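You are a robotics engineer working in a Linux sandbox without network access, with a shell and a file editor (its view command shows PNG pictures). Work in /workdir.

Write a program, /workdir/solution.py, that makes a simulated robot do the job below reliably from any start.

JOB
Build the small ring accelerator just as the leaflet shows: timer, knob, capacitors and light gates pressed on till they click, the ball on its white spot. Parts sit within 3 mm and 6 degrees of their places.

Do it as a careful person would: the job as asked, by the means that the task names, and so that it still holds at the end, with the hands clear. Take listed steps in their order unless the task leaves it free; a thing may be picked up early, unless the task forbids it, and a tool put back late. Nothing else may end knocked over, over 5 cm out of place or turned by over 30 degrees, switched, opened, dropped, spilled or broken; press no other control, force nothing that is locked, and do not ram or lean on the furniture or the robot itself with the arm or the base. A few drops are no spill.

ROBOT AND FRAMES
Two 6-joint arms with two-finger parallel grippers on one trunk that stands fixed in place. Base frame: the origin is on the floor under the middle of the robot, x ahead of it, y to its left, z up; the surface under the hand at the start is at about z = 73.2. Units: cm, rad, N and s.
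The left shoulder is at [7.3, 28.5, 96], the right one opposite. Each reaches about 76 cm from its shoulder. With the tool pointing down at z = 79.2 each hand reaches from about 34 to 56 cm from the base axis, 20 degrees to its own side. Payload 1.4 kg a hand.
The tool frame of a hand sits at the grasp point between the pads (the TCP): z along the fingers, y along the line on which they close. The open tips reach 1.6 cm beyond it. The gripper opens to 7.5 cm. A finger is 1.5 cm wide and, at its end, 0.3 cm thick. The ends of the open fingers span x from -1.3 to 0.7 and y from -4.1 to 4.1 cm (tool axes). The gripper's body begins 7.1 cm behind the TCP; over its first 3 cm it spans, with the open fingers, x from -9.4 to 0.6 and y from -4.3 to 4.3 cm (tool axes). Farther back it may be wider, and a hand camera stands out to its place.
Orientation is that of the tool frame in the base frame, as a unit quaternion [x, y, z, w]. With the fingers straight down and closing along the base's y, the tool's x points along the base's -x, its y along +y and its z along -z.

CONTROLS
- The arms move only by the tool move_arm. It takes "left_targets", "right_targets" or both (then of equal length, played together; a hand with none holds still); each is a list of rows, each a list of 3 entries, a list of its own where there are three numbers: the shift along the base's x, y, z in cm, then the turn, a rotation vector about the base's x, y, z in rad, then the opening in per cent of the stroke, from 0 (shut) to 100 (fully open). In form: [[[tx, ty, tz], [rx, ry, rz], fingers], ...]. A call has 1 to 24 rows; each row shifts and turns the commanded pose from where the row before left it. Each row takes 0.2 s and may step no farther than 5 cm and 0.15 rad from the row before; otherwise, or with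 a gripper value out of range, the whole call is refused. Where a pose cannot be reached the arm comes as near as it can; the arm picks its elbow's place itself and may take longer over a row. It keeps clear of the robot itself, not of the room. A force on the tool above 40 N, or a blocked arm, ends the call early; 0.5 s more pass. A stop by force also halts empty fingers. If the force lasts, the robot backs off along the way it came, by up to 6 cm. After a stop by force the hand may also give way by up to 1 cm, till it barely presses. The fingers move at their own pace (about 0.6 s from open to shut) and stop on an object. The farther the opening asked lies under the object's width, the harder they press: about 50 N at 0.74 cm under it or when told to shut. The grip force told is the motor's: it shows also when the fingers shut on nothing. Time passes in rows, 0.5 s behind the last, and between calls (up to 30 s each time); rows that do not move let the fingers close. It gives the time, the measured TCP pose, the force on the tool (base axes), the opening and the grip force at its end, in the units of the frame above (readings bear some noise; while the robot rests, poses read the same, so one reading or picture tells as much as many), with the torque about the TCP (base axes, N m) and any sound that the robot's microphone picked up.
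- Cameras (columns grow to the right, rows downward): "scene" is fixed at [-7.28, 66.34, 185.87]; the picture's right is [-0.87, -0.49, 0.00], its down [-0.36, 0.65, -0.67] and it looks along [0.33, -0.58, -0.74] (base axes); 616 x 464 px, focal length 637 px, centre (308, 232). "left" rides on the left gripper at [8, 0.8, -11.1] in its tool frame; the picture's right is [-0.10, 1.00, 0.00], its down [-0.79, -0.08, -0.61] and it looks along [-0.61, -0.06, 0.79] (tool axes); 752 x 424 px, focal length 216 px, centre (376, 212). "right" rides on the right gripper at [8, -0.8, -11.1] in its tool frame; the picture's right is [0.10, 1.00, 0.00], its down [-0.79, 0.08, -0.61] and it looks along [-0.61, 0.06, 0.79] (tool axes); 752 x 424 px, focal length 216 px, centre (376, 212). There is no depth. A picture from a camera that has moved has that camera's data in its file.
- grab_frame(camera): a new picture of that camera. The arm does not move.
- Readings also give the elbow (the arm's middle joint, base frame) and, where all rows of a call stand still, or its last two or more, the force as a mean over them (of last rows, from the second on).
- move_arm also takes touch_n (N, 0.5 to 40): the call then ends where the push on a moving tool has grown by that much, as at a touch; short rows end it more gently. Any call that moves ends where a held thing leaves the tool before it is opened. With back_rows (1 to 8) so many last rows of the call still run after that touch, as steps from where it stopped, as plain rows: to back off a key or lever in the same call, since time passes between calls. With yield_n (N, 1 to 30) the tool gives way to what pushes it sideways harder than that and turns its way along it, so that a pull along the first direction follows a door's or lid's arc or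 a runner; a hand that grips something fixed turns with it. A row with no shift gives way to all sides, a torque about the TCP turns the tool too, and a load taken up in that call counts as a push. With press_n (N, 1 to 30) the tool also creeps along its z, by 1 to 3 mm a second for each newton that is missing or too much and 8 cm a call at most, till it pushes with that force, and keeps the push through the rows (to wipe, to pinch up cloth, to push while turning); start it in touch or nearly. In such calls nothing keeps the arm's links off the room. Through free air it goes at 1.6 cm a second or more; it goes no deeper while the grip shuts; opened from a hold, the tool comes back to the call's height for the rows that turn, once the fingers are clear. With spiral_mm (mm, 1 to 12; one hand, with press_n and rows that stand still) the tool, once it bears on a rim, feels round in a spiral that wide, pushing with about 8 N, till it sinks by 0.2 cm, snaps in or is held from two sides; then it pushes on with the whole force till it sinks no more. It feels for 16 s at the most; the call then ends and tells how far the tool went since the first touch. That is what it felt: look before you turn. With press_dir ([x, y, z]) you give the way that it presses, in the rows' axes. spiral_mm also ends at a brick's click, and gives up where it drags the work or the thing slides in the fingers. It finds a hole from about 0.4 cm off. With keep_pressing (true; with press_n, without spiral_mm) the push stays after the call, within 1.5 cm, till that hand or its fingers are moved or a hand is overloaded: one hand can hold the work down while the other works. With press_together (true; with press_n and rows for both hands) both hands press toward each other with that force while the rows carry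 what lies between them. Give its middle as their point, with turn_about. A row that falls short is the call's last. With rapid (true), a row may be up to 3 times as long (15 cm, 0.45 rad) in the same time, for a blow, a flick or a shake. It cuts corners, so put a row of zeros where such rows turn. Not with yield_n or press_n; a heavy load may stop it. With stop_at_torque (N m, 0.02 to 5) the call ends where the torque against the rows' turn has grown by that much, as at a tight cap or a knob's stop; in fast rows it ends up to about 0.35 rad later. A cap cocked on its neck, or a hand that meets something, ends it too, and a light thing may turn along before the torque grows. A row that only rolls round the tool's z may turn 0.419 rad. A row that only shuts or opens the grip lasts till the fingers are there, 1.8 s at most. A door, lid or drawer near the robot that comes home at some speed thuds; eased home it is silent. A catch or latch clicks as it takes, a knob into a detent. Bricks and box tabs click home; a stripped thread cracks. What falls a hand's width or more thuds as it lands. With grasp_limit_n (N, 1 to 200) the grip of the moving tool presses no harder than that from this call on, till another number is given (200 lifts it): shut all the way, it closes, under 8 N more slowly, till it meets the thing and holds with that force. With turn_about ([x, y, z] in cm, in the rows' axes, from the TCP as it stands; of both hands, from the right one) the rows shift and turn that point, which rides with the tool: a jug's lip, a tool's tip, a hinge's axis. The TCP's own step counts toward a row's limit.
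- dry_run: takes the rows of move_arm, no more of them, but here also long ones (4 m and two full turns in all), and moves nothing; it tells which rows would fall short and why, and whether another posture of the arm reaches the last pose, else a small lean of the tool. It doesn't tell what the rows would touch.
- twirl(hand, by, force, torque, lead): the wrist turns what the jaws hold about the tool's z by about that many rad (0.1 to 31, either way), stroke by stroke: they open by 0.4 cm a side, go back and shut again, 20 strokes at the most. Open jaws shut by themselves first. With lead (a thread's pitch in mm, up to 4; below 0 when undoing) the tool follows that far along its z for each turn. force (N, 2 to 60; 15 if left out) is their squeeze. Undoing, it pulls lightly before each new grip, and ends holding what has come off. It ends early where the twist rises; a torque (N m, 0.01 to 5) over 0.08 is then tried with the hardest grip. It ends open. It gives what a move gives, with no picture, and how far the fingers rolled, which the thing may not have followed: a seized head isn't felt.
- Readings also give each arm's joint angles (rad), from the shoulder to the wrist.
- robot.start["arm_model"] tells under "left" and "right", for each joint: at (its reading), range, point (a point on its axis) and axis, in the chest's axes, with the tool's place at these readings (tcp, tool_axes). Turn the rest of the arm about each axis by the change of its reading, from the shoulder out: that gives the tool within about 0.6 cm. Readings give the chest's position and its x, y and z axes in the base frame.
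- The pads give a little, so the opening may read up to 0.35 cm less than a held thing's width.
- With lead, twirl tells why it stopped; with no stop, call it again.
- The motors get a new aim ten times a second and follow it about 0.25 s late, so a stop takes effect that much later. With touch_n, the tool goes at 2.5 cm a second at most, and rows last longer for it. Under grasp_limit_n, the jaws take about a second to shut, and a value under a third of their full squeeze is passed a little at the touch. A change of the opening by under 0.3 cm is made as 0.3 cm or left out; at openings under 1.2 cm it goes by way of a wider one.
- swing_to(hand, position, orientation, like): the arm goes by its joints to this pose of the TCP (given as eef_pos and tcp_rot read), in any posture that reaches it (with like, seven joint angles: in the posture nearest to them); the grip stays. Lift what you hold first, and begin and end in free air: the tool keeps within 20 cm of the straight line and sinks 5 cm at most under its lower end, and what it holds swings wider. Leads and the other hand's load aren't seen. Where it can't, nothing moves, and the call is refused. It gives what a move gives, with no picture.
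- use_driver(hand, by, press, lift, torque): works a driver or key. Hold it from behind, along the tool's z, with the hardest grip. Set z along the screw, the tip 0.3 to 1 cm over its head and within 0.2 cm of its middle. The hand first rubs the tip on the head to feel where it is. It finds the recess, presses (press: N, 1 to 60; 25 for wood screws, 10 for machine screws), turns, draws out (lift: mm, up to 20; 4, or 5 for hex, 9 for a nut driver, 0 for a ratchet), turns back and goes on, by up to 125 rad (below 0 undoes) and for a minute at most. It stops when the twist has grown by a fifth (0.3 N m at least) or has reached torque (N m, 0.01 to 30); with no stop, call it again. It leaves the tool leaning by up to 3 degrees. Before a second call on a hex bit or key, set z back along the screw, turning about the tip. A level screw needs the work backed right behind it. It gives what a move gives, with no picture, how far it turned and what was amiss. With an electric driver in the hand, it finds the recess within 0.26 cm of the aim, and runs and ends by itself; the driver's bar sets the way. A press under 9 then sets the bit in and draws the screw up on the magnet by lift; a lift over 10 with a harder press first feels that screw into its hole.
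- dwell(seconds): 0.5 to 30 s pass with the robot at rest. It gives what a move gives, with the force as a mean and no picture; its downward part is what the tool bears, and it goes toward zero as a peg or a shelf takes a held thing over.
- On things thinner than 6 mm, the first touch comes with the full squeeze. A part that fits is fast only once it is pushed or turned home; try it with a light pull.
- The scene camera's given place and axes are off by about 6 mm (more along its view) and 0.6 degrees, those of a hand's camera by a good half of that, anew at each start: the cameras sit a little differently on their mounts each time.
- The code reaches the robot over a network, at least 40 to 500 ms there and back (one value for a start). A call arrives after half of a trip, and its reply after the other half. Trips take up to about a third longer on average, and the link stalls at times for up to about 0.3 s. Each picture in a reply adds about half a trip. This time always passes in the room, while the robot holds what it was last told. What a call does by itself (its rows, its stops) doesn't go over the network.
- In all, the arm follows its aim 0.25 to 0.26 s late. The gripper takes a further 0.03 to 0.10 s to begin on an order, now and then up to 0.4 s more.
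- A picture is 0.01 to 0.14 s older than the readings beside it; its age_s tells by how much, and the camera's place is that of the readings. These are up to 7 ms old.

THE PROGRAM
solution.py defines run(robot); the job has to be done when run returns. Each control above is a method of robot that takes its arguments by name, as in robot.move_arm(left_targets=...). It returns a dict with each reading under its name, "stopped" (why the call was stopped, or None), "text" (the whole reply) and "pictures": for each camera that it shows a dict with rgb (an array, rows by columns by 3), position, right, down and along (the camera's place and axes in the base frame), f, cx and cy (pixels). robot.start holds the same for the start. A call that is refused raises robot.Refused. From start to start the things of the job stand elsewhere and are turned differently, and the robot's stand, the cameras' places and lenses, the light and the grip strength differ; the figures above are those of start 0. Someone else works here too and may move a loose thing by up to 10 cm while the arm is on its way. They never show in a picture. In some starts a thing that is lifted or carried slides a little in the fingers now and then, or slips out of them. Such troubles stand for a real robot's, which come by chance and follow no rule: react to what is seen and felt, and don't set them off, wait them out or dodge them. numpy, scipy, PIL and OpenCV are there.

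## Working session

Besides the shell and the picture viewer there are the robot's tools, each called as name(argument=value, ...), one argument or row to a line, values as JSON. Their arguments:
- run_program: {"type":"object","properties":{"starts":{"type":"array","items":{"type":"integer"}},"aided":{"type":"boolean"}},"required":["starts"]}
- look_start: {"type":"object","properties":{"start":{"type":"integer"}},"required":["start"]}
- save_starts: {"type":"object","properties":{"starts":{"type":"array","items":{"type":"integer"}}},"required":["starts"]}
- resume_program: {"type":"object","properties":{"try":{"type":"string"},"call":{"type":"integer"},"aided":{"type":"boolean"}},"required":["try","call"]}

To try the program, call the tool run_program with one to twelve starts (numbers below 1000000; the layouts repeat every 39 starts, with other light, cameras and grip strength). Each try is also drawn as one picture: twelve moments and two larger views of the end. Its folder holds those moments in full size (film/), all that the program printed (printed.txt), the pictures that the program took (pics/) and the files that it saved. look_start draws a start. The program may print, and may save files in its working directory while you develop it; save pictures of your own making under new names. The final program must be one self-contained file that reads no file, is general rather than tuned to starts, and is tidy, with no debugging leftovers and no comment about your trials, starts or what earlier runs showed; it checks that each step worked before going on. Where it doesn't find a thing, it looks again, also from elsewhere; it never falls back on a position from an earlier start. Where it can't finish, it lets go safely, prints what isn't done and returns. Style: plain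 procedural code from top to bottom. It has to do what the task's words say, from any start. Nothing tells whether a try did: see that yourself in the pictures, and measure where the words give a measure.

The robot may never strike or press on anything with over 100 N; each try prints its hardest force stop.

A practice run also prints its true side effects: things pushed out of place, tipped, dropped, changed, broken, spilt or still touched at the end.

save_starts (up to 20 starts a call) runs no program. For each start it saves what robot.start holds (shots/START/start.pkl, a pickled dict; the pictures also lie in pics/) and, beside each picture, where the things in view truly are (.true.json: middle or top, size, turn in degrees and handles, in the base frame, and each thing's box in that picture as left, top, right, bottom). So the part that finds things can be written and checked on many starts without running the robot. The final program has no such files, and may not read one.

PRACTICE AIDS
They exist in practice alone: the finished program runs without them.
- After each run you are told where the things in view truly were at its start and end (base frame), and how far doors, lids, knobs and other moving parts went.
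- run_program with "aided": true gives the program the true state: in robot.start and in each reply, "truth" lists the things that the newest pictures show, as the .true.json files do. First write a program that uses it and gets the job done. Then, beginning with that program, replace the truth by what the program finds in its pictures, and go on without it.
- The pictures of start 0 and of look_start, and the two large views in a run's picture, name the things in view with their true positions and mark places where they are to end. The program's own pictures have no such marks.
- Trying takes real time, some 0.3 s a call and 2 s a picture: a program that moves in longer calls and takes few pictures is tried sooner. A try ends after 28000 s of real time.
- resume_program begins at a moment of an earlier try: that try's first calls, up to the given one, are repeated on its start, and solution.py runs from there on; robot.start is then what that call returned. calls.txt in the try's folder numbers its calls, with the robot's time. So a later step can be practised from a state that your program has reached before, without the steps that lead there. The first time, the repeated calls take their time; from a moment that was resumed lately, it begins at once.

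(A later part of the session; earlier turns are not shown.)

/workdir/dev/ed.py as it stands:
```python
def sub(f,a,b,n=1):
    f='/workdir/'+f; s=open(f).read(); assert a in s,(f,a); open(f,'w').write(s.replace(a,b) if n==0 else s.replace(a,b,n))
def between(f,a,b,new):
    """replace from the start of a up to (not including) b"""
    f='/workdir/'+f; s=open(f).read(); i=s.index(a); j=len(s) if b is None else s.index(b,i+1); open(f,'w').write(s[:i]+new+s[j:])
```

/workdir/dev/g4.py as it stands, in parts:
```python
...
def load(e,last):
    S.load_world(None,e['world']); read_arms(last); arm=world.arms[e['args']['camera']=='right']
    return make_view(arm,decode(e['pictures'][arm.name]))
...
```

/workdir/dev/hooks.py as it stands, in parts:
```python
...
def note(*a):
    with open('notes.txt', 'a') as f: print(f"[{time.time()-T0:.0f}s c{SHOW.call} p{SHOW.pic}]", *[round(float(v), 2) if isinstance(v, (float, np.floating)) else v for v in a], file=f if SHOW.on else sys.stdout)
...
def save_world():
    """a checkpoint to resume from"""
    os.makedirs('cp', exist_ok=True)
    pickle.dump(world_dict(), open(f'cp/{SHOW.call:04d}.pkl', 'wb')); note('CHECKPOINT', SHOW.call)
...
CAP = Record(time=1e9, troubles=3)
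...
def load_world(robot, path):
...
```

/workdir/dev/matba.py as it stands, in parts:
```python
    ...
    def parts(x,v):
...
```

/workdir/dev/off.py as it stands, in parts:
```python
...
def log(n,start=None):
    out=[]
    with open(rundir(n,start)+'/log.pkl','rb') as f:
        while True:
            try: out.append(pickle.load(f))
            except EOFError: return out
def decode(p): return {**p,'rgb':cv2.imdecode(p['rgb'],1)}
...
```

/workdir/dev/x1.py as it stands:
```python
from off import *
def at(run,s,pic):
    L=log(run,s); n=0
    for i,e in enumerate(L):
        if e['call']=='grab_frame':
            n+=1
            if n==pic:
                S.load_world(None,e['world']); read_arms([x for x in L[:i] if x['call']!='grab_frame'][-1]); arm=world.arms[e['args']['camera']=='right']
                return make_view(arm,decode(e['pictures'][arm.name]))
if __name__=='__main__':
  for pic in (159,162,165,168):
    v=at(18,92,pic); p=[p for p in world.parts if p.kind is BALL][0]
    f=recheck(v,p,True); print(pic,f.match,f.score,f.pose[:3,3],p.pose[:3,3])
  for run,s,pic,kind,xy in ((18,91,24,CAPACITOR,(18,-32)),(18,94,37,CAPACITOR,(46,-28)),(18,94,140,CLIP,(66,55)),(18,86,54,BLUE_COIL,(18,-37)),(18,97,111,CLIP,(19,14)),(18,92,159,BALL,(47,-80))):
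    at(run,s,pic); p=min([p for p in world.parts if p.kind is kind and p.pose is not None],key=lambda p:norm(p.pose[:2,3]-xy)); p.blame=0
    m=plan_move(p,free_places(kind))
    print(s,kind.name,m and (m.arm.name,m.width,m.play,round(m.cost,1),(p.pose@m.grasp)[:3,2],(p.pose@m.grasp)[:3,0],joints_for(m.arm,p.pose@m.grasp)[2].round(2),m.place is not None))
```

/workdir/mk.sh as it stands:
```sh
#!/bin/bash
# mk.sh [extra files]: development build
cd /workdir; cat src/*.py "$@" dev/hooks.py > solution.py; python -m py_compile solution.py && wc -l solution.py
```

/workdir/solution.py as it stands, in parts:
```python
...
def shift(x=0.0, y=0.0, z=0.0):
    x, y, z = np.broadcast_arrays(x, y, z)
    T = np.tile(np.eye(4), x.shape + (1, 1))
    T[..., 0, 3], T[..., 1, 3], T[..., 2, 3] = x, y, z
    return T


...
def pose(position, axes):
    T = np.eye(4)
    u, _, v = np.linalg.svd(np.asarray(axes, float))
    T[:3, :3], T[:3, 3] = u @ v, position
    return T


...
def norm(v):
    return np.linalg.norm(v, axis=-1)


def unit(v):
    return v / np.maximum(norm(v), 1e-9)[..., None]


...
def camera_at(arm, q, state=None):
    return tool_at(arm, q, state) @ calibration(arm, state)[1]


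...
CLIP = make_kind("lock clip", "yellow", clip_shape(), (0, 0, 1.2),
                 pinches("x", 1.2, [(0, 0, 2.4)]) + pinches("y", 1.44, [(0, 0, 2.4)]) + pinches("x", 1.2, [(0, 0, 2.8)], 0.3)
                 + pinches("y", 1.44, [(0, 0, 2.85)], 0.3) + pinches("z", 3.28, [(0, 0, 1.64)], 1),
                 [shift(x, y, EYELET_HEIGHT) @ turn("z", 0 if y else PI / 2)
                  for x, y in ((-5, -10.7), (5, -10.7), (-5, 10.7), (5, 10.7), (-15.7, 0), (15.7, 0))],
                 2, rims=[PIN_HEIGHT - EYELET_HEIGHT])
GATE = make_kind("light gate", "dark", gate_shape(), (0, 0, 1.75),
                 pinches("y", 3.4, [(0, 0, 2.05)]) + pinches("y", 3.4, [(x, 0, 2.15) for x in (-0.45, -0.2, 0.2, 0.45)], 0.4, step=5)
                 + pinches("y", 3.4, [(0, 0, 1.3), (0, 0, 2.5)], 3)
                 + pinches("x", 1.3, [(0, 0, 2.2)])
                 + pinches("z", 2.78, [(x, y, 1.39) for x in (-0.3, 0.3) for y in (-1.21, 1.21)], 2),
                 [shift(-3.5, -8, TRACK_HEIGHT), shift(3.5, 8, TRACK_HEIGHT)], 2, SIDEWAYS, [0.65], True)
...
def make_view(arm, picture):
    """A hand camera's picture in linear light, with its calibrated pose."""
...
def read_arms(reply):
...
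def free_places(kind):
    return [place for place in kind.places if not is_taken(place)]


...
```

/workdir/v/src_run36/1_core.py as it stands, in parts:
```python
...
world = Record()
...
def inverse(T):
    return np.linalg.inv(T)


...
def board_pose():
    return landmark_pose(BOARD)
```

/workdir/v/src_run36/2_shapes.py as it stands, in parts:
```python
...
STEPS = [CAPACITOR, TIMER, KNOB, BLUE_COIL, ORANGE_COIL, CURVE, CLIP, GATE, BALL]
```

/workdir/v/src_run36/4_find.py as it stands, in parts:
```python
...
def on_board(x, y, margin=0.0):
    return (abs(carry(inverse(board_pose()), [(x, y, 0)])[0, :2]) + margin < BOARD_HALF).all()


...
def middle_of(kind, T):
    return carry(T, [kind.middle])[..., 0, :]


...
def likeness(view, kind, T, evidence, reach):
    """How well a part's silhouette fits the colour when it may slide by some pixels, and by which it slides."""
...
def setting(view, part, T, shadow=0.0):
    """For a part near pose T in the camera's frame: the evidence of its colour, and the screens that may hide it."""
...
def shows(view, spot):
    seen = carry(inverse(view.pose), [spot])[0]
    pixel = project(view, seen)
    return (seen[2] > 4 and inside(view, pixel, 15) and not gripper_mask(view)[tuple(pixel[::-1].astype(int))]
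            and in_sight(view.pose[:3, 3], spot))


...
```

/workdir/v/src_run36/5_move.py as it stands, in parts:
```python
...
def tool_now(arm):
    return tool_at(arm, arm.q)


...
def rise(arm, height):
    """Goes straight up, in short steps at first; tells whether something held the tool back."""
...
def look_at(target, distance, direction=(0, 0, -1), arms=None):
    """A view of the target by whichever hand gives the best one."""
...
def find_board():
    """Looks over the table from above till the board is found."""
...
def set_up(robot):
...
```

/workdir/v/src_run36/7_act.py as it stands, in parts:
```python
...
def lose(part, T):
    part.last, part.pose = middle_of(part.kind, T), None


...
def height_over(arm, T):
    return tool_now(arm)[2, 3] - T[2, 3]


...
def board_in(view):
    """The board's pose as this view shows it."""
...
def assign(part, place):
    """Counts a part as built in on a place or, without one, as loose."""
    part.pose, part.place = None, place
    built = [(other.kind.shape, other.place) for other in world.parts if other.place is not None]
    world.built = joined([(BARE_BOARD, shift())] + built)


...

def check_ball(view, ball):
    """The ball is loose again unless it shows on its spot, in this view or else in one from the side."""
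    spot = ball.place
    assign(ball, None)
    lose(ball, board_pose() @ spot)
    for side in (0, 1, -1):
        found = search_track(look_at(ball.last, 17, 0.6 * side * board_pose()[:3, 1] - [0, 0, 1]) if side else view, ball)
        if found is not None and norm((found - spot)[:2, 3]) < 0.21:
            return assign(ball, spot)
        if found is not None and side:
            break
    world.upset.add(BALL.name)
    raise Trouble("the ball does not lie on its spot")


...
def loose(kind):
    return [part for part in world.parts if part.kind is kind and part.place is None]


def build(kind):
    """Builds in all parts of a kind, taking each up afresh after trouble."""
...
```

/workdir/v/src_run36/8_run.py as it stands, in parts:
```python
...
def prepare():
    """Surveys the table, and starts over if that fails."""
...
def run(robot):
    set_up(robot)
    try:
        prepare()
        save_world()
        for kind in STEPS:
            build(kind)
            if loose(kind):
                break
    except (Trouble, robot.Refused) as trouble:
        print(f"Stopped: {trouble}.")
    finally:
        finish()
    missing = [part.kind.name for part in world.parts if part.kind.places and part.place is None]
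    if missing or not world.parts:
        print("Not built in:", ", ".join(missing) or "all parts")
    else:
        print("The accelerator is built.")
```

View /workdir/v/a.png

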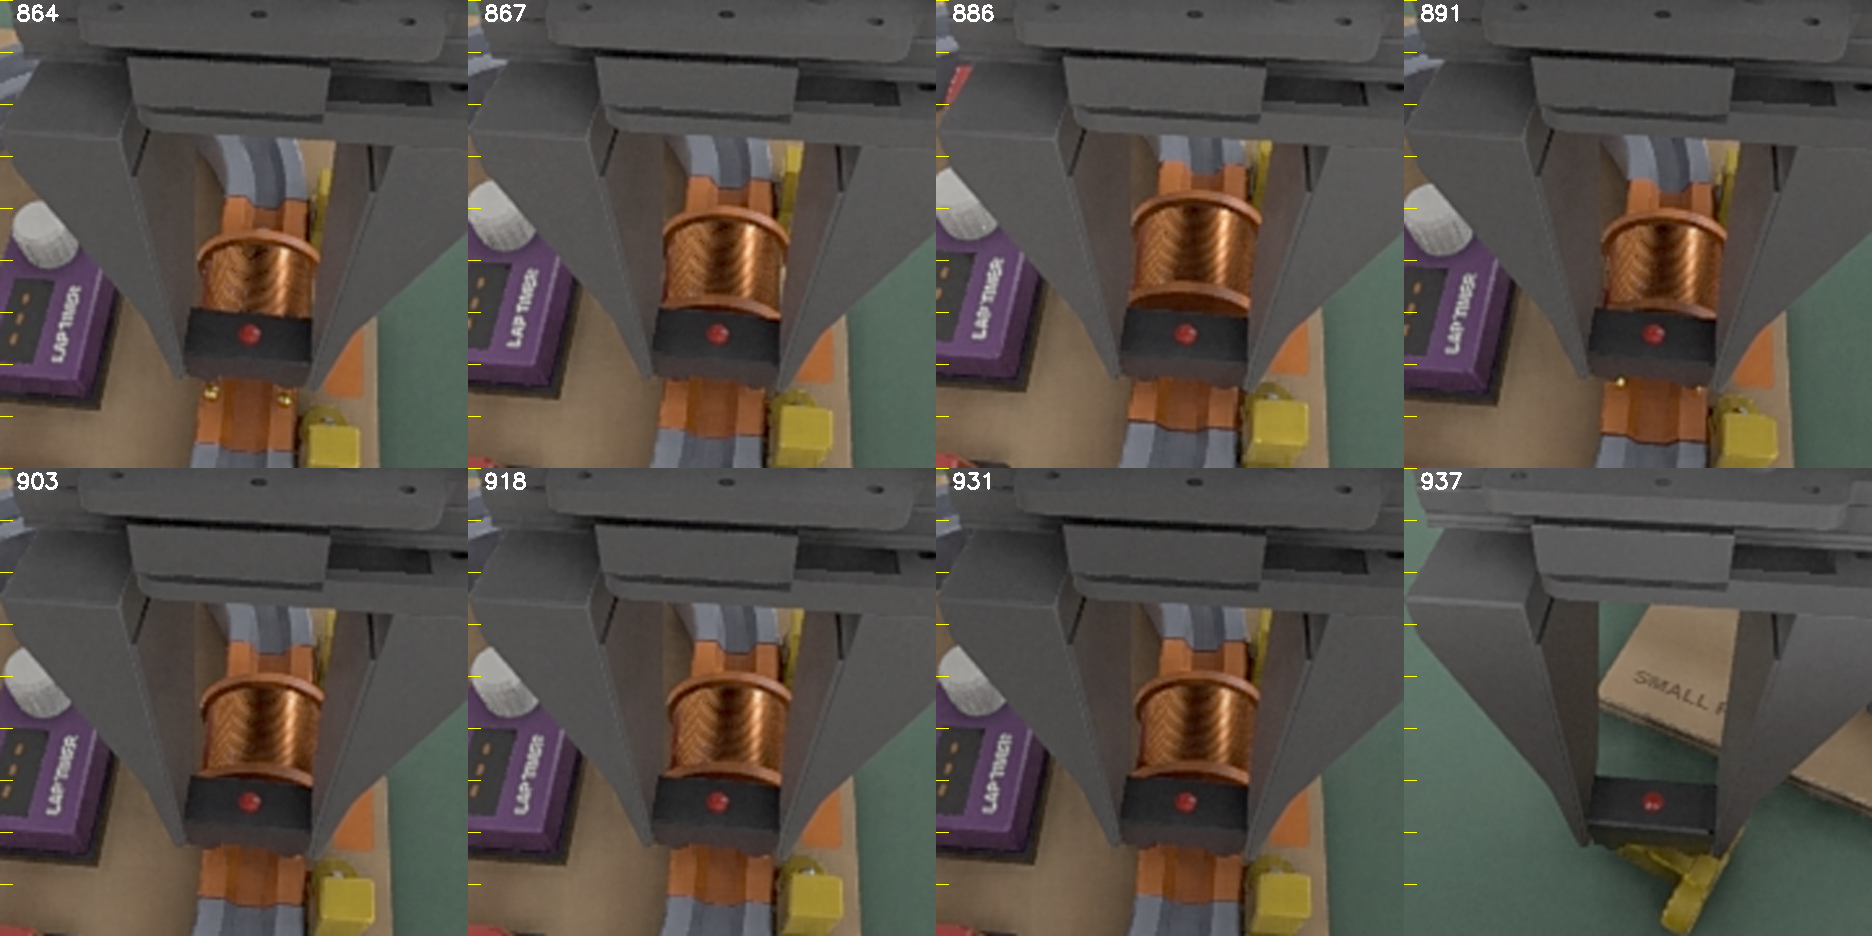

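```bash
cd /workdir && cat dev/ed.py dev/final.py; ls -d runs/03[0-5]*/cp 2>/dev/null | tr '\n' ' '; echo; ls -la runs/03[0-5]*/log.pkl | awk '{print $5,$9}'; grep -l "log.pkl" dev/*.py | head -20; grep -n "def make_view" -A16 src/3_fit.py src/1_core.py
```

```text
def sub(f,a,b,n=1):
    f='/workdir/'+f; s=open(f).read(); assert a in s,(f,a); open(f,'w').write(s.replace(a,b) if n==0 else s.replace(a,b,n))
def between(f,a,b,new):
    """replace from the start of a up to (not including) b"""
    f='/workdir/'+f; s=open(f).read(); i=s.index(a); j=len(s) if b is None else s.index(b,i+1); open(f,'w').write(s[:i]+new+s[j:])
import glob,re,ast
s=''.join(open(f).read() for f in sorted(glob.glob('/workdir/src/*.py')))
def sub(a,b):
    global s; assert a in s,a; s=s.replace(a,b)
sub('''        try:
            if arm.load is not None and holds(arm, arm.width):
                set_down(arm, choose(arm))
        except Trouble as trouble:
            note("TROUBLE in recovery", trouble)
''','''        with suppress(Trouble):
            if arm.load is not None and holds(arm, arm.width):
                set_down(arm, choose(arm))
''')
sub('''            return survey()
        except Trouble as trouble:
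            note("TROUBLE", trouble)
''','''            return survey()
        except Trouble as trouble:
            print(f"Surveying again: {trouble}.")
''')
sub('''            note("TROUBLE", trouble)
''','''            print(f"Taking up the {kind.name} afresh: {trouble}.")
''')
s=''.join(l for l in s.splitlines(True) if not re.match(r'\s*(note\(|show\(|if part is target: show\(|if checkpoint\(|save_world\(\))',l))
assert not re.search(r'\b(note|show|checkpoint|save_world)\(',s)
open('/workdir/solution.py','w').write(s)
t=ast.parse(s)
used={n.id for n in ast.walk(t) if isinstance(n,ast.Name) and isinstance(n.ctx,ast.Load)}
import builtins
defined=set(dir(builtins))|{n.id for n in ast.walk(t) if isinstance(n,ast.Name) and isinstance(n.ctx,ast.Store)}|{n.name for n in ast.walk(t) if isinstance(n,(ast.FunctionDef,ast.ClassDef,ast.ExceptHandler))}|{a.arg for a in ast.walk(t) if isinstance(a,ast.arg)}|{(a.asname or a.name) for a in ast.walk(t) if isinstance(a,ast.alias)}
print('undefined',used-defined)
top={n.name for n in t.body if isinstance(n,ast.FunctionDef)}|{m.id for n in t.body if isinstance(n,ast.Assign) for x in n.targets for m in ast.walk(x) if isinstance(m,ast.Name)}
print('unused top',top-used)
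for f in ast.walk(t):
    if isinstance(f,ast.FunctionDef):
        st={n.id for n in ast.walk(f) if isinstance(n,ast.Name) and isinstance(n.ctx,ast.Store)}|{a.arg for a in f.args.args}
        ld={n.id for n in ast.walk(f) if isinstance(n,ast.Name) and isinstance(n.ctx,ast.Load)}
        if st-ld-{'_'}: print('unused in',f.name,st-ld-{'_'})
        if st&top: print('shadows in',f.name,st&top)
L=s.splitlines(); print(len(L),'lines; over 130:',sum(len(l)>130 for l in L),'over 140:',sum(len(l)>140 for l in L),'max',max(map(len,L)))
runs/030_start21/cp runs/030_start30/cp runs/030_start31/cp runs/030_start33/cp runs/030_start36/cp runs/030_start98/cp runs/032_start12/cp runs/032_start3/cp runs/032_start30/cp runs/032_start7/cp runs/033_start1/cp runs/033_start15/cp runs/033_start17/cp runs/033_start25/cp runs/033_start4/cp runs/033_start6/cp runs/034_start13/cp runs/034_start2/cp runs/034_start22/cp runs/034_start9/cp runs/035_start19/cp runs/035_start5/cp 
95986966 runs/030_start21/log.pkl
37688615 runs/030_start30/log.pkl
43816436 runs/030_start31/log.pkl
37587042 runs/030_start33/log.pkl
36229685 runs/030_start36/log.pkl
61596260 runs/030_start98/log.pkl
61994486 runs/032_start12/log.pkl
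43754724 runs/032_start3/log.pkl
58032152 runs/032_start30/log.pkl
52974477 runs/032_start7/log.pkl
48596046 runs/033_start1/log.pkl
104631049 runs/033_start15/log.pkl
53988128 runs/033_start17/log.pkl
47618734 runs/033_start25/log.pkl
62079525 runs/033_start4/log.pkl
91082733 runs/033_start6/log.pkl
77370203 runs/034_start13/log.pkl
75452911 runs/034_start2/log.pkl
83633603 runs/034_start22/log.pkl
72644318 runs/034_start9/log.pkl
20109957 runs/035_start19/log.pkl
20771484 runs/035_start5/log.pkl
dev/base.py
dev/cm.py
dev/drops.py
dev/hooks.py
dev/off.py
dev/sol_run18.py
dev/sol_run22.py
dev/u.py
dev/x.py
src/3_fit.py:154:def make_view(arm, picture):
src/3_fit.py-155-    """A hand camera's picture in linear light, with its calibrated pose."""
src/3_fit.py-156-    rgb = np.asarray(picture["rgb"])[:, :, :3]
src/3_fit.py-157-    return Record(arm=arm, q=arm.q, pose=camera_at(arm, arm.q), opening=arm.opening, shades=None, gripper=None,
src/3_fit.py-158-                  light=cv2.GaussianBlur((rgb.astype(np.float32) / 255) ** 2.2, (0, 0), 0.5),
src/3_fit.py-159-                  focal=picture["f"], centre=np.array([picture["cx"], picture["cy"]]) - 0.5,
src/3_fit.py-160-                  size=np.array(rgb.shape[1::-1]))
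src/3_fit.py-161-
src/3_fit.py-162-
src/3_fit.py-163-def gripper_screen(view):
src/3_fit.py-164-    return gripper_shape(view.opening), inverse(calibration(view.arm)[1])
src/3_fit.py-165-
src/3_fit.py-166-
src/3_fit.py-167-def gripper_mask(view):
src/3_fit.py-168-    if view.gripper is None:
src/3_fit.py-169-        shape, T = gripper_screen(view)
src/3_fit.py-170-        view.gripper = grown(convex_mask(view, shape.solids, T, np.zeros(view.size[::-1], np.uint8)), 3) > 0
```

```bash
cd /workdir && cat dev/base.py | head -40; cat dev/bh.py | head -30; ls -d runs/02[5-9]* | tr '\n' ' '
```

```text
import numpy as np, pickle, os, time, sys
from scipy.spatial.transform import Rotation as Rot
np.set_printoptions(precision=3,suppress=True,linewidth=200)
DOWN=np.array([[-1.,0,0],[0,1,0],[0,0,-1]])
def rz(a): return Rot.from_rotvec([0,0,a]).as_matrix()
def ry(a): return Rot.from_rotvec([0,a,0]).as_matrix()
def rx(a): return Rot.from_rotvec([a,0,0]).as_matrix()
class X:
    def __init__(s,robot):
        s.r=robot; s.last=robot.start; s.log=[]
        s.cmd={h:s.pose(h) for h in ('left','right')}
        s.g={h:s.last[h+'_opening']/7.5*100 for h in ('left','right')}
        s.g={h:min(100,max(0,v)) for h,v in s.g.items()}
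        s.keep('start',robot.start)
    def pose(s,h,r=None):
        r=r or s.last
        return np.array(r[h+'_eef_pos'],float),Rot.from_quat(r[h+'_tcp_rot']).as_matrix()
    def keep(s,tag,r):
        d={k:r[k] for k in r.keys() if k!='pictures'}
        d['tag']=tag
        if tag=='start' or tag.startswith('pic'):
            d['pictures']={c:{k:p[k] for k in p.keys()} for c,p in r['pictures'].items()}
        s.log.append(d)
    def goto(s,h,p,R=None,g=None,step=4.0,turn=0.14,still=0,**kw):
        p0,R0=s.cmd[h]
        if R is None: R=R0
        if g is not None: s.g[h]=g
        d=np.array(p,float)-p0; w=Rot.from_matrix(R@R0.T).as_rotvec()
        n=int(max(1,np.ceil(np.linalg.norm(d)/step),np.ceil(np.linalg.norm(w)/turn)))
        rows=[[list(d/n),list(w/n),s.g[h]] for _ in range(n)]+[[[0,0,0],[0,0,0],s.g[h]]]*still
        for i in range(0,len(rows),24):
            r=s.r.move_arm(**{h+'_targets':rows[i:i+24]},**kw)
            s.last=r; s.keep('move',r)
            if r['stopped']: break
        s.cmd[h]=(np.array(p,float),R)
        pm,Rm=s.pose(h)
        print('goto',h,np.array(p),'err',pm-p,np.degrees(Rot.from_matrix(Rm@R.T).as_rotvec()),'F',r[h+'_ft_force'],'op',r[h+'_opening'],r['stopped'],'t',r['time_s'])
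        return r
    def pic(s,c,tag=''):
        r=s.r.grab_frame(camera=c)
from x1 import *
# believed and true place of the ball in the hand
def rows(run,s):
    L=log(run,s); n=0; out=[]; last=None
    for i,e in enumerate(L):
        if e['call']!='grab_frame': last=e; continue
        n+=1; w=e['world']
        a=[a for a in w['arms'] if a['load'] is not None and w['parts'][a['load']]['kind']=='ball']
        tb=[t for t in e.get('truth') or [] if t['name']=='running ball']; bd=[t for t in e.get('truth') or [] if t['name']=='ring board']
        if not a or not tb or not bd: continue
        S.load_world(None,w); read_arms(last); arm=[a for a in world.arms if a.load is not None][0]
        Tb=shift(*bd[0]['centre'][:2],BOARD_TOP)@turn('z',bd[0].get('yaw',bd[0].get('turn'))*DEG)
        true=carry(inverse(Tb),[tb[0]['centre']])[0]; T=inverse(board_pose())@tool_now(arm)
        if norm(true[:2]-[3.6,-8])>2.5: continue
        bel=arm.in_hand[:3,3]; tr=carry(inverse(T),[true])[0]
        print(run,s,'p%d'%n,arm.name,'believed',bel,'true',tr,'diff',tr-bel,'tool z',T[:3,2],'x',T[:3,0])
if __name__=='__main__':
    for s in sys.argv[2:]: rows(int(sys.argv[1]),int(s))
runs/025_start108 runs/025_start111 runs/025_start30 runs/025_start33 runs/025_start98 runs/025_start99 runs/026_start10 runs/026_start108 runs/026_start111 runs/026_start2 runs/026_start30 runs/026_start33 runs/026_start98 runs/026_start99 runs/027_start14 runs/027_start2 runs/027_start21 runs/027_start30 runs/027_start33 runs/027_start36 runs/027_start94 runs/027_start98 runs/028_start2 runs/028_start24 runs/028_start29 runs/028_start30 runs/028_start33 runs/028_start35 runs/028_start36 runs/028_start98 runs/029_start2 runs/029_start20 runs/029_start31 runs/029_start35 runs/029_start36 runs/029_start98 
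```

```bash
cd /workdir && cat dev/x1.py | head -30; cat dev/off.py | head -40; nproc; cat dev/t_e.py dev/t_x.py dev/t_p.py
```

```text
from off import *
def at(run,s,pic):
    L=log(run,s); n=0
    for i,e in enumerate(L):
        if e['call']=='grab_frame':
            n+=1
            if n==pic:
                S.load_world(None,e['world']); read_arms([x for x in L[:i] if x['call']!='grab_frame'][-1]); arm=world.arms[e['args']['camera']=='right']
                return make_view(arm,decode(e['pictures'][arm.name]))
if __name__=='__main__':
  for pic in (159,162,165,168):
    v=at(18,92,pic); p=[p for p in world.parts if p.kind is BALL][0]
    f=recheck(v,p,True); print(pic,f.match,f.score,f.pose[:3,3],p.pose[:3,3])
  for run,s,pic,kind,xy in ((18,91,24,CAPACITOR,(18,-32)),(18,94,37,CAPACITOR,(46,-28)),(18,94,140,CLIP,(66,55)),(18,86,54,BLUE_COIL,(18,-37)),(18,97,111,CLIP,(19,14)),(18,92,159,BALL,(47,-80))):
    at(run,s,pic); p=min([p for p in world.parts if p.kind is kind and p.pose is not None],key=lambda p:norm(p.pose[:2,3]-xy)); p.blame=0
    m=plan_move(p,free_places(kind))
    print(s,kind.name,m and (m.arm.name,m.width,m.play,round(m.cost,1),(p.pose@m.grasp)[:3,2],(p.pose@m.grasp)[:3,0],joints_for(m.arm,p.pose@m.grasp)[2].round(2),m.place is not None))
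# offline access to logged tries
import sys, pickle, glob, os, numpy as np, cv2
sys.path.insert(0,'/workdir')
import solution as S
from solution import *
S.SHOW.on=False
def rundir(n,start=None): return sorted(glob.glob(f'/workdir/runs/{n:03d}_start{"*" if start is None else start}'))[0]
def log(n,start=None):
    out=[]
    with open(rundir(n,start)+'/log.pkl','rb') as f:
        while True:
            try: out.append(pickle.load(f))
            except EOFError: return out
def decode(p): return {**p,'rgb':cv2.imdecode(p['rgb'],1)}
def boot(L):
    st=dict(L[0]); st['pictures']={c:decode(p) for c,p in st['pictures'].items()}
    set_up(Record(start=st))
def views(L,final=True,only=None):
    """picture number -> view"""
    out={}; n=0; last=[e for e in L if 'state' in e][-1]['state']
    for i,e in enumerate(L[1:],1):
        if e['call']!='grab_frame':
            read_arms(e); continue
        n+=1; c=e['args']['camera']
        if c=='scene' or (only and n not in only): continue
        world.state=(last if final else e['state']).copy()
        v=make_view(world.arms[c=='right'],decode(e['pictures'][c])); v.truth=e.get('truth'); v.n=n; v.call=i; v.state=world.state; out[n]=v
    return out
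def rgb8(v): return (v.light.clip(0,1)**(1/2.2)*255).astype(np.uint8)
def sheet(ims,n,path='/workdir/v/a.png'):
    H=max(i.shape[0] for i in ims);W=max(i.shape[1] for i in ims)
    ims=[np.pad(i,((0,H-i.shape[0]),(0,W-i.shape[1]),(0,0))) for i in ims]
    while len(ims)%n: ims.append(ims[0]*0)
    cv2.imwrite(path,np.vstack([np.hstack(ims[i:i+n]) for i in range(0,len(ims),n)])[:,:,::-1])
def scat(x,y,lim,title='',c=None,n=300):
    im=np.full((n,n,3),255,np.uint8); P=lambda a,b:(int((a-lim[0])/(lim[1]-lim[0])*n),int(n-(b-lim[2])/(lim[3]-lim[2])*n))
    cv2.line(im,P(lim[0],0),P(lim[1],0),(170,)*3); cv2.line(im,P(0,lim[2]),P(0,lim[3]),(170,)*3); cv2.line(im,P(-999,-999),P(999,999),(210,)*3); cv2.rectangle(im,(0,0),(n-1,n-1),(0,0,0))
    for i,(a,b) in enumerate(zip(x,y)): cv2.circle(im,P(a,b),2,[(0,0,220),(220,0,0),(0,160,0),(0,0,0)][0 if c is None else int(c[i])],-1)
    cv2.putText(im,title,(4,14),0,.45,(0,0,0)); return im
S.note=lambda *a:None
2


def truth_of(name):
    return [(t['centre'], round(t.get('tilt', 0))) for t in getattr(SHOW, 'truth', None) or [] if name.split()[-1] in t['name']]


_drive = drive
DROPS = Record(rng=None, count={})
CHANCE = {"capacitor": .1, "timer": .3, "knob": .6, "blue coil": .4, "orange coil": .4, "track curve": .4, "lock clip": .33, "light gate": .5, "ball": .3}
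def drive(arm, goal):
    part = arm.load
    if part is None or id(part) in DROPS.count or norm(stride(tool_now(arm), goal)[:3]) < 6 or not on_board(*(goal @ arm.in_hand)[:2, 3], -1):
        return _drive(arm, goal)
    DROPS.count[id(part)] = 1
    if DROPS.rng.random() > CHANCE[part.kind.name]:
        return _drive(arm, goal)
    steps = []
    for leg in route(arm, goal):
        steps += steps_through(arm, leg) + [np.zeros(6)]
    at = tool_now(arm)[:3, 3] + np.cumsum(np.array(steps)[:, :3], 0)
    ks = [k for k in range(2, len(steps) - 2) if on_board(*at[k, :2], 0.5)]
    if not ks:
        return _drive(arm, goal)
    k = int(DROPS.rng.choice(ks))
    first = max(k - 18, 0)
    if first: send(arm, steps[:first])
    rows = [[s[:3].tolist(), s[3:].tolist(), 0 if i + first < k else min(100, 100 * (arm.width + 1.2) / STROKE)] for i, s in enumerate(steps[first:k + 2])]
    read_arms(world.robot.move_arm(**{arm.name + "_targets": rows}))
    arm.aim = stated_tool(arm, arm.q)
    note("SLID dropped", part.kind.name, tool_now(arm)[:3, 3], "board", carry(inverse(board_pose()), [tool_now(arm)[:3, 3]])[0])
    set_grip(arm, 0)
    raise Trouble("dropped")


def run(robot):
    CAP.time, CAP.troubles = 2000, 7
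    DROPS.rng = np.random.default_rng(START + 2000)
    set_up(robot)
    prepare()
    save_world()
    for kind in STEPS:
        needs = {"knob": [TIMER], "light gate": [BLUE_COIL, ORANGE_COIL], "ball": [ORANGE_COIL], "lock clip": [CURVE]}.get(kind.name, [])
        if time.time() - T0 < CAP.time and not any(loose(k) for k in needs): build(kind)
    finish()
    note("MISSING", [part.kind.name for part in world.parts if part.kind.places and part.place is None])


def run(robot):
    set_up_resume(robot, '/workdir/runs/010_start7/cp/0053.pkl')
    arm = world.arms[1]
    def shots(tag):
        for k in range(3):
            r = robot.grab_frame(camera='right'); v = make_view(arm, r['pictures']['right'])
            note(tag, k, (v.q * 1000).round(), r['pictures']['right']['age_s'])
            if k:
                read_arms(robot.dwell(seconds=0.5)); note('   dwell', (arm.q * 1000).round(), arm.force)
    shots('as was')
    q0 = arm.q.copy()
    for elbow in (0.8, 0.6, 0.5, 0.42, 0.36):
        q = q0 + (elbow - q0[2]) * np.array([0, -0.48, 1, -0.52, 0, 0])
        high = q + [0, -0.3, 0.3, 0, 0, 0.3]
        send(arm, steps_through(arm, [arm.q, high]))
        send(arm, steps_through(arm, [arm.q, q]) + [np.zeros(6)])
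        note('moved', (arm.q * 1000).round(), (q * 1000).round())
        shots(str(elbow))


def set_up_resume(robot, path):
    load_world(robot, path)
    read_arms(robot.start)
    for arm in world.arms: arm.aim = stated_tool(arm, arm.q)


def run(robot):
    import re
    set_up(robot)
    L, R = world.arms
    park(L)
    drive(R, shift(38, -15, 92) @ DOWN)
    out = []
    def probe(arm, A, B):
        rows = [[s[:3].tolist(), s[3:].tolist(), 30] for s in (stride(arm.aim, A), stride(A, B))]
        t = robot.dry_run(**{arm.name + '_targets': rows})['text']
        m = re.search(r'row (\d): ([^;]*); short by ([\d.]+)', t)
        out.append((arm.name, A, B, t))
        note(arm.name[0], A[:3, 3], B[:3, 3], A[:3, 0], A[:3, 2], m.groups() if m else t[:60])
    for yaw in (0, 90, 170):
        for z in (75, 78, 82, 86, 88, 90, 92, 95):
            probe(R, shift(32, 8, z) @ turn('z', yaw * DEG) @ DOWN, shift(8, 8, z) @ turn('z', yaw * DEG) @ DOWN)
    for y in (-8, -3, 0, 3, 8, 14, 18):
        probe(R, shift(30, y, 95) @ turn('z', 90 * DEG) @ DOWN, shift(4, y, 95) @ turn('z', 90 * DEG) @ DOWN)
    pickle.dump(out, open('probe.pkl', 'wb'))
    for T in (shift(32, 5, 82) @ turn('z', 170 * DEG) @ DOWN, shift(30, 5, 80) @ turn('z', 0) @ turn('y', 0.3) @ DOWN):
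        try:
            drive(R, T); snap(R)
        except Trouble as t: note(t)
    robot.grab_frame(camera='scene'); robot.grab_frame(camera='left')
```

```bash
cd /workdir && cat > dev/e1.py <<'E'
from ed import *
sub('src/7_act.py','''    part = arm.load
    for choose in (stop_for_load''','''    part = arm.load
    if part is not None and on_board(*tool_now(arm)[:2, 3]) and height_over(arm, board_pose()) < 10:
        # It may sit lower in the fingers than believed, so it is first lifted well clear of the built parts.
        rise(arm, 4.5)
    for choose in (stop_for_load''')
sub('src/7_act.py','''def check_ball(view, ball):''','''def presence(view, board, part):
    """How well the view shows a built part's colour on its place, with the board so posed in the camera's frame."""
    T = board @ part.place
    return likeness(view, part.kind, T, setting(view, part, T, 0.5)[0], 2)[0]


def inspect():
    """Looks over the board from three sides. A part that has been knocked off its place counts as lost."""
    looks = []
    for side in (0, 1, -1):
        with suppress(Trouble):
            if world.board_lost:
                find_board()
            view = look_at(board_pose()[:3, 3], 24, 0.5 * side * board_pose()[:3, 0] - [0, 0, 1])
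            looks.append((view, inverse(view.pose) @ board_in(view)))
    for part in [part for part in world.parts if part.place is not None]:
        T = board_pose() @ part.place
        matches = [presence(view, board, part) for view, board in looks if shows(view, middle_of(part.kind, T))]
        note("  inspected", part.kind.name, np.array(matches))
        if len(matches) > 1 and np.median(matches) < 0.3 and max(matches) < 0.5:
            assign(part, None)
            lose(part, T)
            world.upset.add(part.kind.name)


def check_ball(view, ball):''')
between('src/8_run.py','def run(robot):','    except (Trouble, robot.Refused)','''def build_all(kinds):
    """Builds in what is loose of these kinds, in their order; tells whether all are in."""
    for kind in kinds:
        build(kind)
        if loose(kind):
            return False
    return True


def run(robot):
    set_up(robot)
    try:
        prepare()
        save_world()
        if build_all(STEPS[:-1]):
            inspect()
            build_all(STEPS)
''')
E
cd dev && python e1.py && cd .. && cat src/8_run.py | sed -n 22,60p
```

```text
        except (Trouble, world.robot.Refused) as trouble:
            print(f"The {arm.name} hand may not be clear: {trouble}.")


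def build_all(kinds):
    """Builds in what is loose of these kinds, in their order; tells whether all are in."""
    for kind in kinds:
        build(kind)
        if loose(kind):
            return False
    return True


def run(robot):
    set_up(robot)
    try:
        prepare()
        save_world()
        if build_all(STEPS[:-1]):
            inspect()
            build_all(STEPS)
    except (Trouble, robot.Refused) as trouble:
        print(f"Stopped: {trouble}.")
    finally:
        finish()
    missing = [part.kind.name for part in world.parts if part.kind.places and part.place is None]
    if missing or not world.parts:
        print("Not built in:", ", ".join(missing) or "all parts")
    else:
        print("The accelerator is built.")
```

```bash
cd /workdir && cat > dev/t_i.py <<'E'


FAKE = Record(clip=False, gate=0)
_perform, _study_load = perform, study_load
def perform(move):
    if move.part.kind is CLIP and len(loose(CLIP)) == 1 and not FAKE.clip:
        FAKE.clip = True
        note("SLID faked clip")
        return assign(move.part, free_places(CLIP)[0])
    if move.part.kind is GATE and move.place is not None and len(loose(GATE)) == 1:
        FAKE.gate += 1
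    _perform(move)


def study_load(view):
    _study_load(view)
    if view.arm.load.kind is GATE and FAKE.gate == 1 and on_board(*tool_now(view.arm)[:2, 3]):
        view.arm.in_hand = shift(z=-0.55) @ view.arm.in_hand


_run0 = run
def run(robot):
    CAP.troubles = 9
    _run0(robot)
E
./mk.sh dev/t_i.py && cat > dev/pr.py <<'E'
from off import *
import collections
res=collections.defaultdict(list)
for run,s in ((33,1),(34,9),(32,3),(33,17),(30,31),(34,2)):
    L=log(run,s); last=None; n=0
    for e in L:
        if e['call']!='grab_frame': last=e; continue
        n+=1; w=e['world']
        if not w['parts'] or not w['board_known'] or n%2: continue
        S.load_world(None,w); read_arms(last); arm=world.arms[e['args']['camera']=='right']
        bp=board_pose(); cam=camera_at(arm,arm.q)
        if norm(cam[:3,3]-bp[:3,3])>34: continue
        v=make_view(arm,decode(e['pictures'][arm.name]))
        try: board=inverse(v.pose)@board_in(v)
        except Trouble: continue
        for kind in STEPS[:-1]:
            for place in kind.places:
                T=bp@place; m=middle_of(kind,T); r=m-v.pose[:3,3]
                if not shows(v,m) or -unit(r)[2]<0.5 or norm(r)>36: continue
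                p=[p for p in world.parts if p.place is place]
                if not p and (arm.load is not None and arm.load.kind is kind): continue
                res[kind.name,bool(p)].append(presence(v,board,p[0] if p else Record(kind=kind,place=place)))
for k in sorted(res): print(k,len(res[k]),np.percentile(res[k],[0,2,10,50,90,98,100]).round(2))
E
cp solution.py v/dev_i.py; cd dev && timeout 100 python pr.py
```

```text
2841 solution.py
('blue coil', False) 48 [0.02 0.02 0.02 0.07 0.32 0.36 0.41]
('blue coil', True) 20 [0.18 0.25 0.43 0.56 0.79 0.81 0.82]
('capacitor', False) 30 [-0.   -0.    0.    0.    0.16  0.21  0.24]
('capacitor', True) 101 [0.38 0.63 0.7  0.86 0.91 0.94 0.95]
('knob', False) 23 [0.   0.07 0.17 0.19 0.28 0.4  0.45]
('knob', True) 48 [0.48 0.49 0.59 0.75 0.81 0.86 0.93]
('light gate', False) 128 [-0.   -0.    0.    0.07  0.26  0.45  0.45]
('light gate', True) 1 [0.37 0.37 0.37 0.37 0.37 0.37 0.37]
('lock clip', False) 305 [-0.    0.    0.    0.09  0.31  0.45  0.45]
('lock clip', True) 25 [0.56 0.56 0.59 0.75 0.83 0.84 0.85]
('orange coil', False) 29 [0.03 0.03 0.04 0.07 0.22 0.29 0.36]
('orange coil', True) 50 [0.47 0.5  0.54 0.65 0.85 0.89 0.89]
('timer', False) 17 [0.   0.   0.04 0.1  0.13 0.14 0.14]
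('timer', True) 64 [0.6  0.61 0.65 0.74 0.78 0.79 0.8 ]
('track curve', False) 156 [0.03 0.03 0.04 0.14 0.3  0.37 0.53]
('track curve', True) 60 [0.52 0.53 0.57 0.73 0.84 0.87 0.87]
```

run_program(
  starts=[390],
  aided=true,
)

```text
start 390: the program ran to its end; ended at 1589 s after 901 calls; force stops 1, the hardest at 40 N; side effects: none; picture: runs/037_start390/film.png
truly, at the start (base frame, cm): ring board middle [40.1, -34.0, 74.7], turned -93.0 degrees; track curve middle [23.0, -1.4, 74.5], turned -3.0 degrees; track curve middle [30.6, -5.2, 74.5], turned -3.0 degrees; track curve middle [40.0, -5.8, 74.5], turned -170.0 degrees; track curve middle [54.0, -5.4, 74.5], turned -161.0 degrees; orange coil stage middle [28.5, -65.4, 75.6], turned -23.0 degrees; blue coil stage middle [26.7, -82.4, 75.6], turned -7.0 degrees; lock clip middle [33.8, 8.1, 74.9], turned -93.0 degrees; lock clip middle [48.7, 12.4, 74.9], turned 14.0 degrees; lock clip middle [52.7, 5.7, 74.9], turned -18.0 degrees; lock clip middle [57.8, 17.7, 74.7], turned -29.0 degrees; lock clip middle [37.8, 17.8, 74.7], turned -47.0 degrees; lock clip middle [23.8, 15.3, 74.9], turned 127.0 degrees; running ball middle [45.6, -81.1, 73.9], turned -157.0 degrees; light gate middle [22.2, -50.2, 73.9], turned 9.0 degrees; light gate middle [46.7, -60.4, 73.9], turned -71.0 degrees
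truly, at the end (base frame, cm): ring board middle [40.0, -34.0, 74.7], turned -94.0 degrees; track curve middle [35.7, -23.7, 75.6], turned 132.0 degrees; track curve middle [44.4, -44.2, 75.6], turned -48.0 degrees; track curve middle [34.4, -43.7, 75.6], turned -138.0 degrees; track curve middle [45.7, -24.3, 75.6], turned 41.0 degrees; orange coil stage middle [31.4, -33.4, 76.7], turned -94.0 degrees; blue coil stage middle [48.7, -34.5, 76.7], turned 87.0 degrees; lock clip middle [41.0, -18.3, 76.6], turned 176.0 degrees; lock clip middle [39.1, -49.7, 76.6], turned -4.0 degrees; lock clip middle [29.0, -38.3, 76.6], turned -94.0 degrees; lock clip middle [57.8, 17.7, 74.7], turned -29.0 degrees; lock clip middle [51.0, -29.6, 76.6], turned -94.0 degrees; lock clip middle [29.6, -28.3, 76.6], turned 87.0 degrees; light gate middle [47.8, -37.8, 78.3], turned 87.0 degrees; light gate middle [32.2, -30.0, 78.3], turned -95.0 degrees; film capacitor middle [40.5, -26.4, 76.0], turned -93.0 degrees
The accelerator is built.
```

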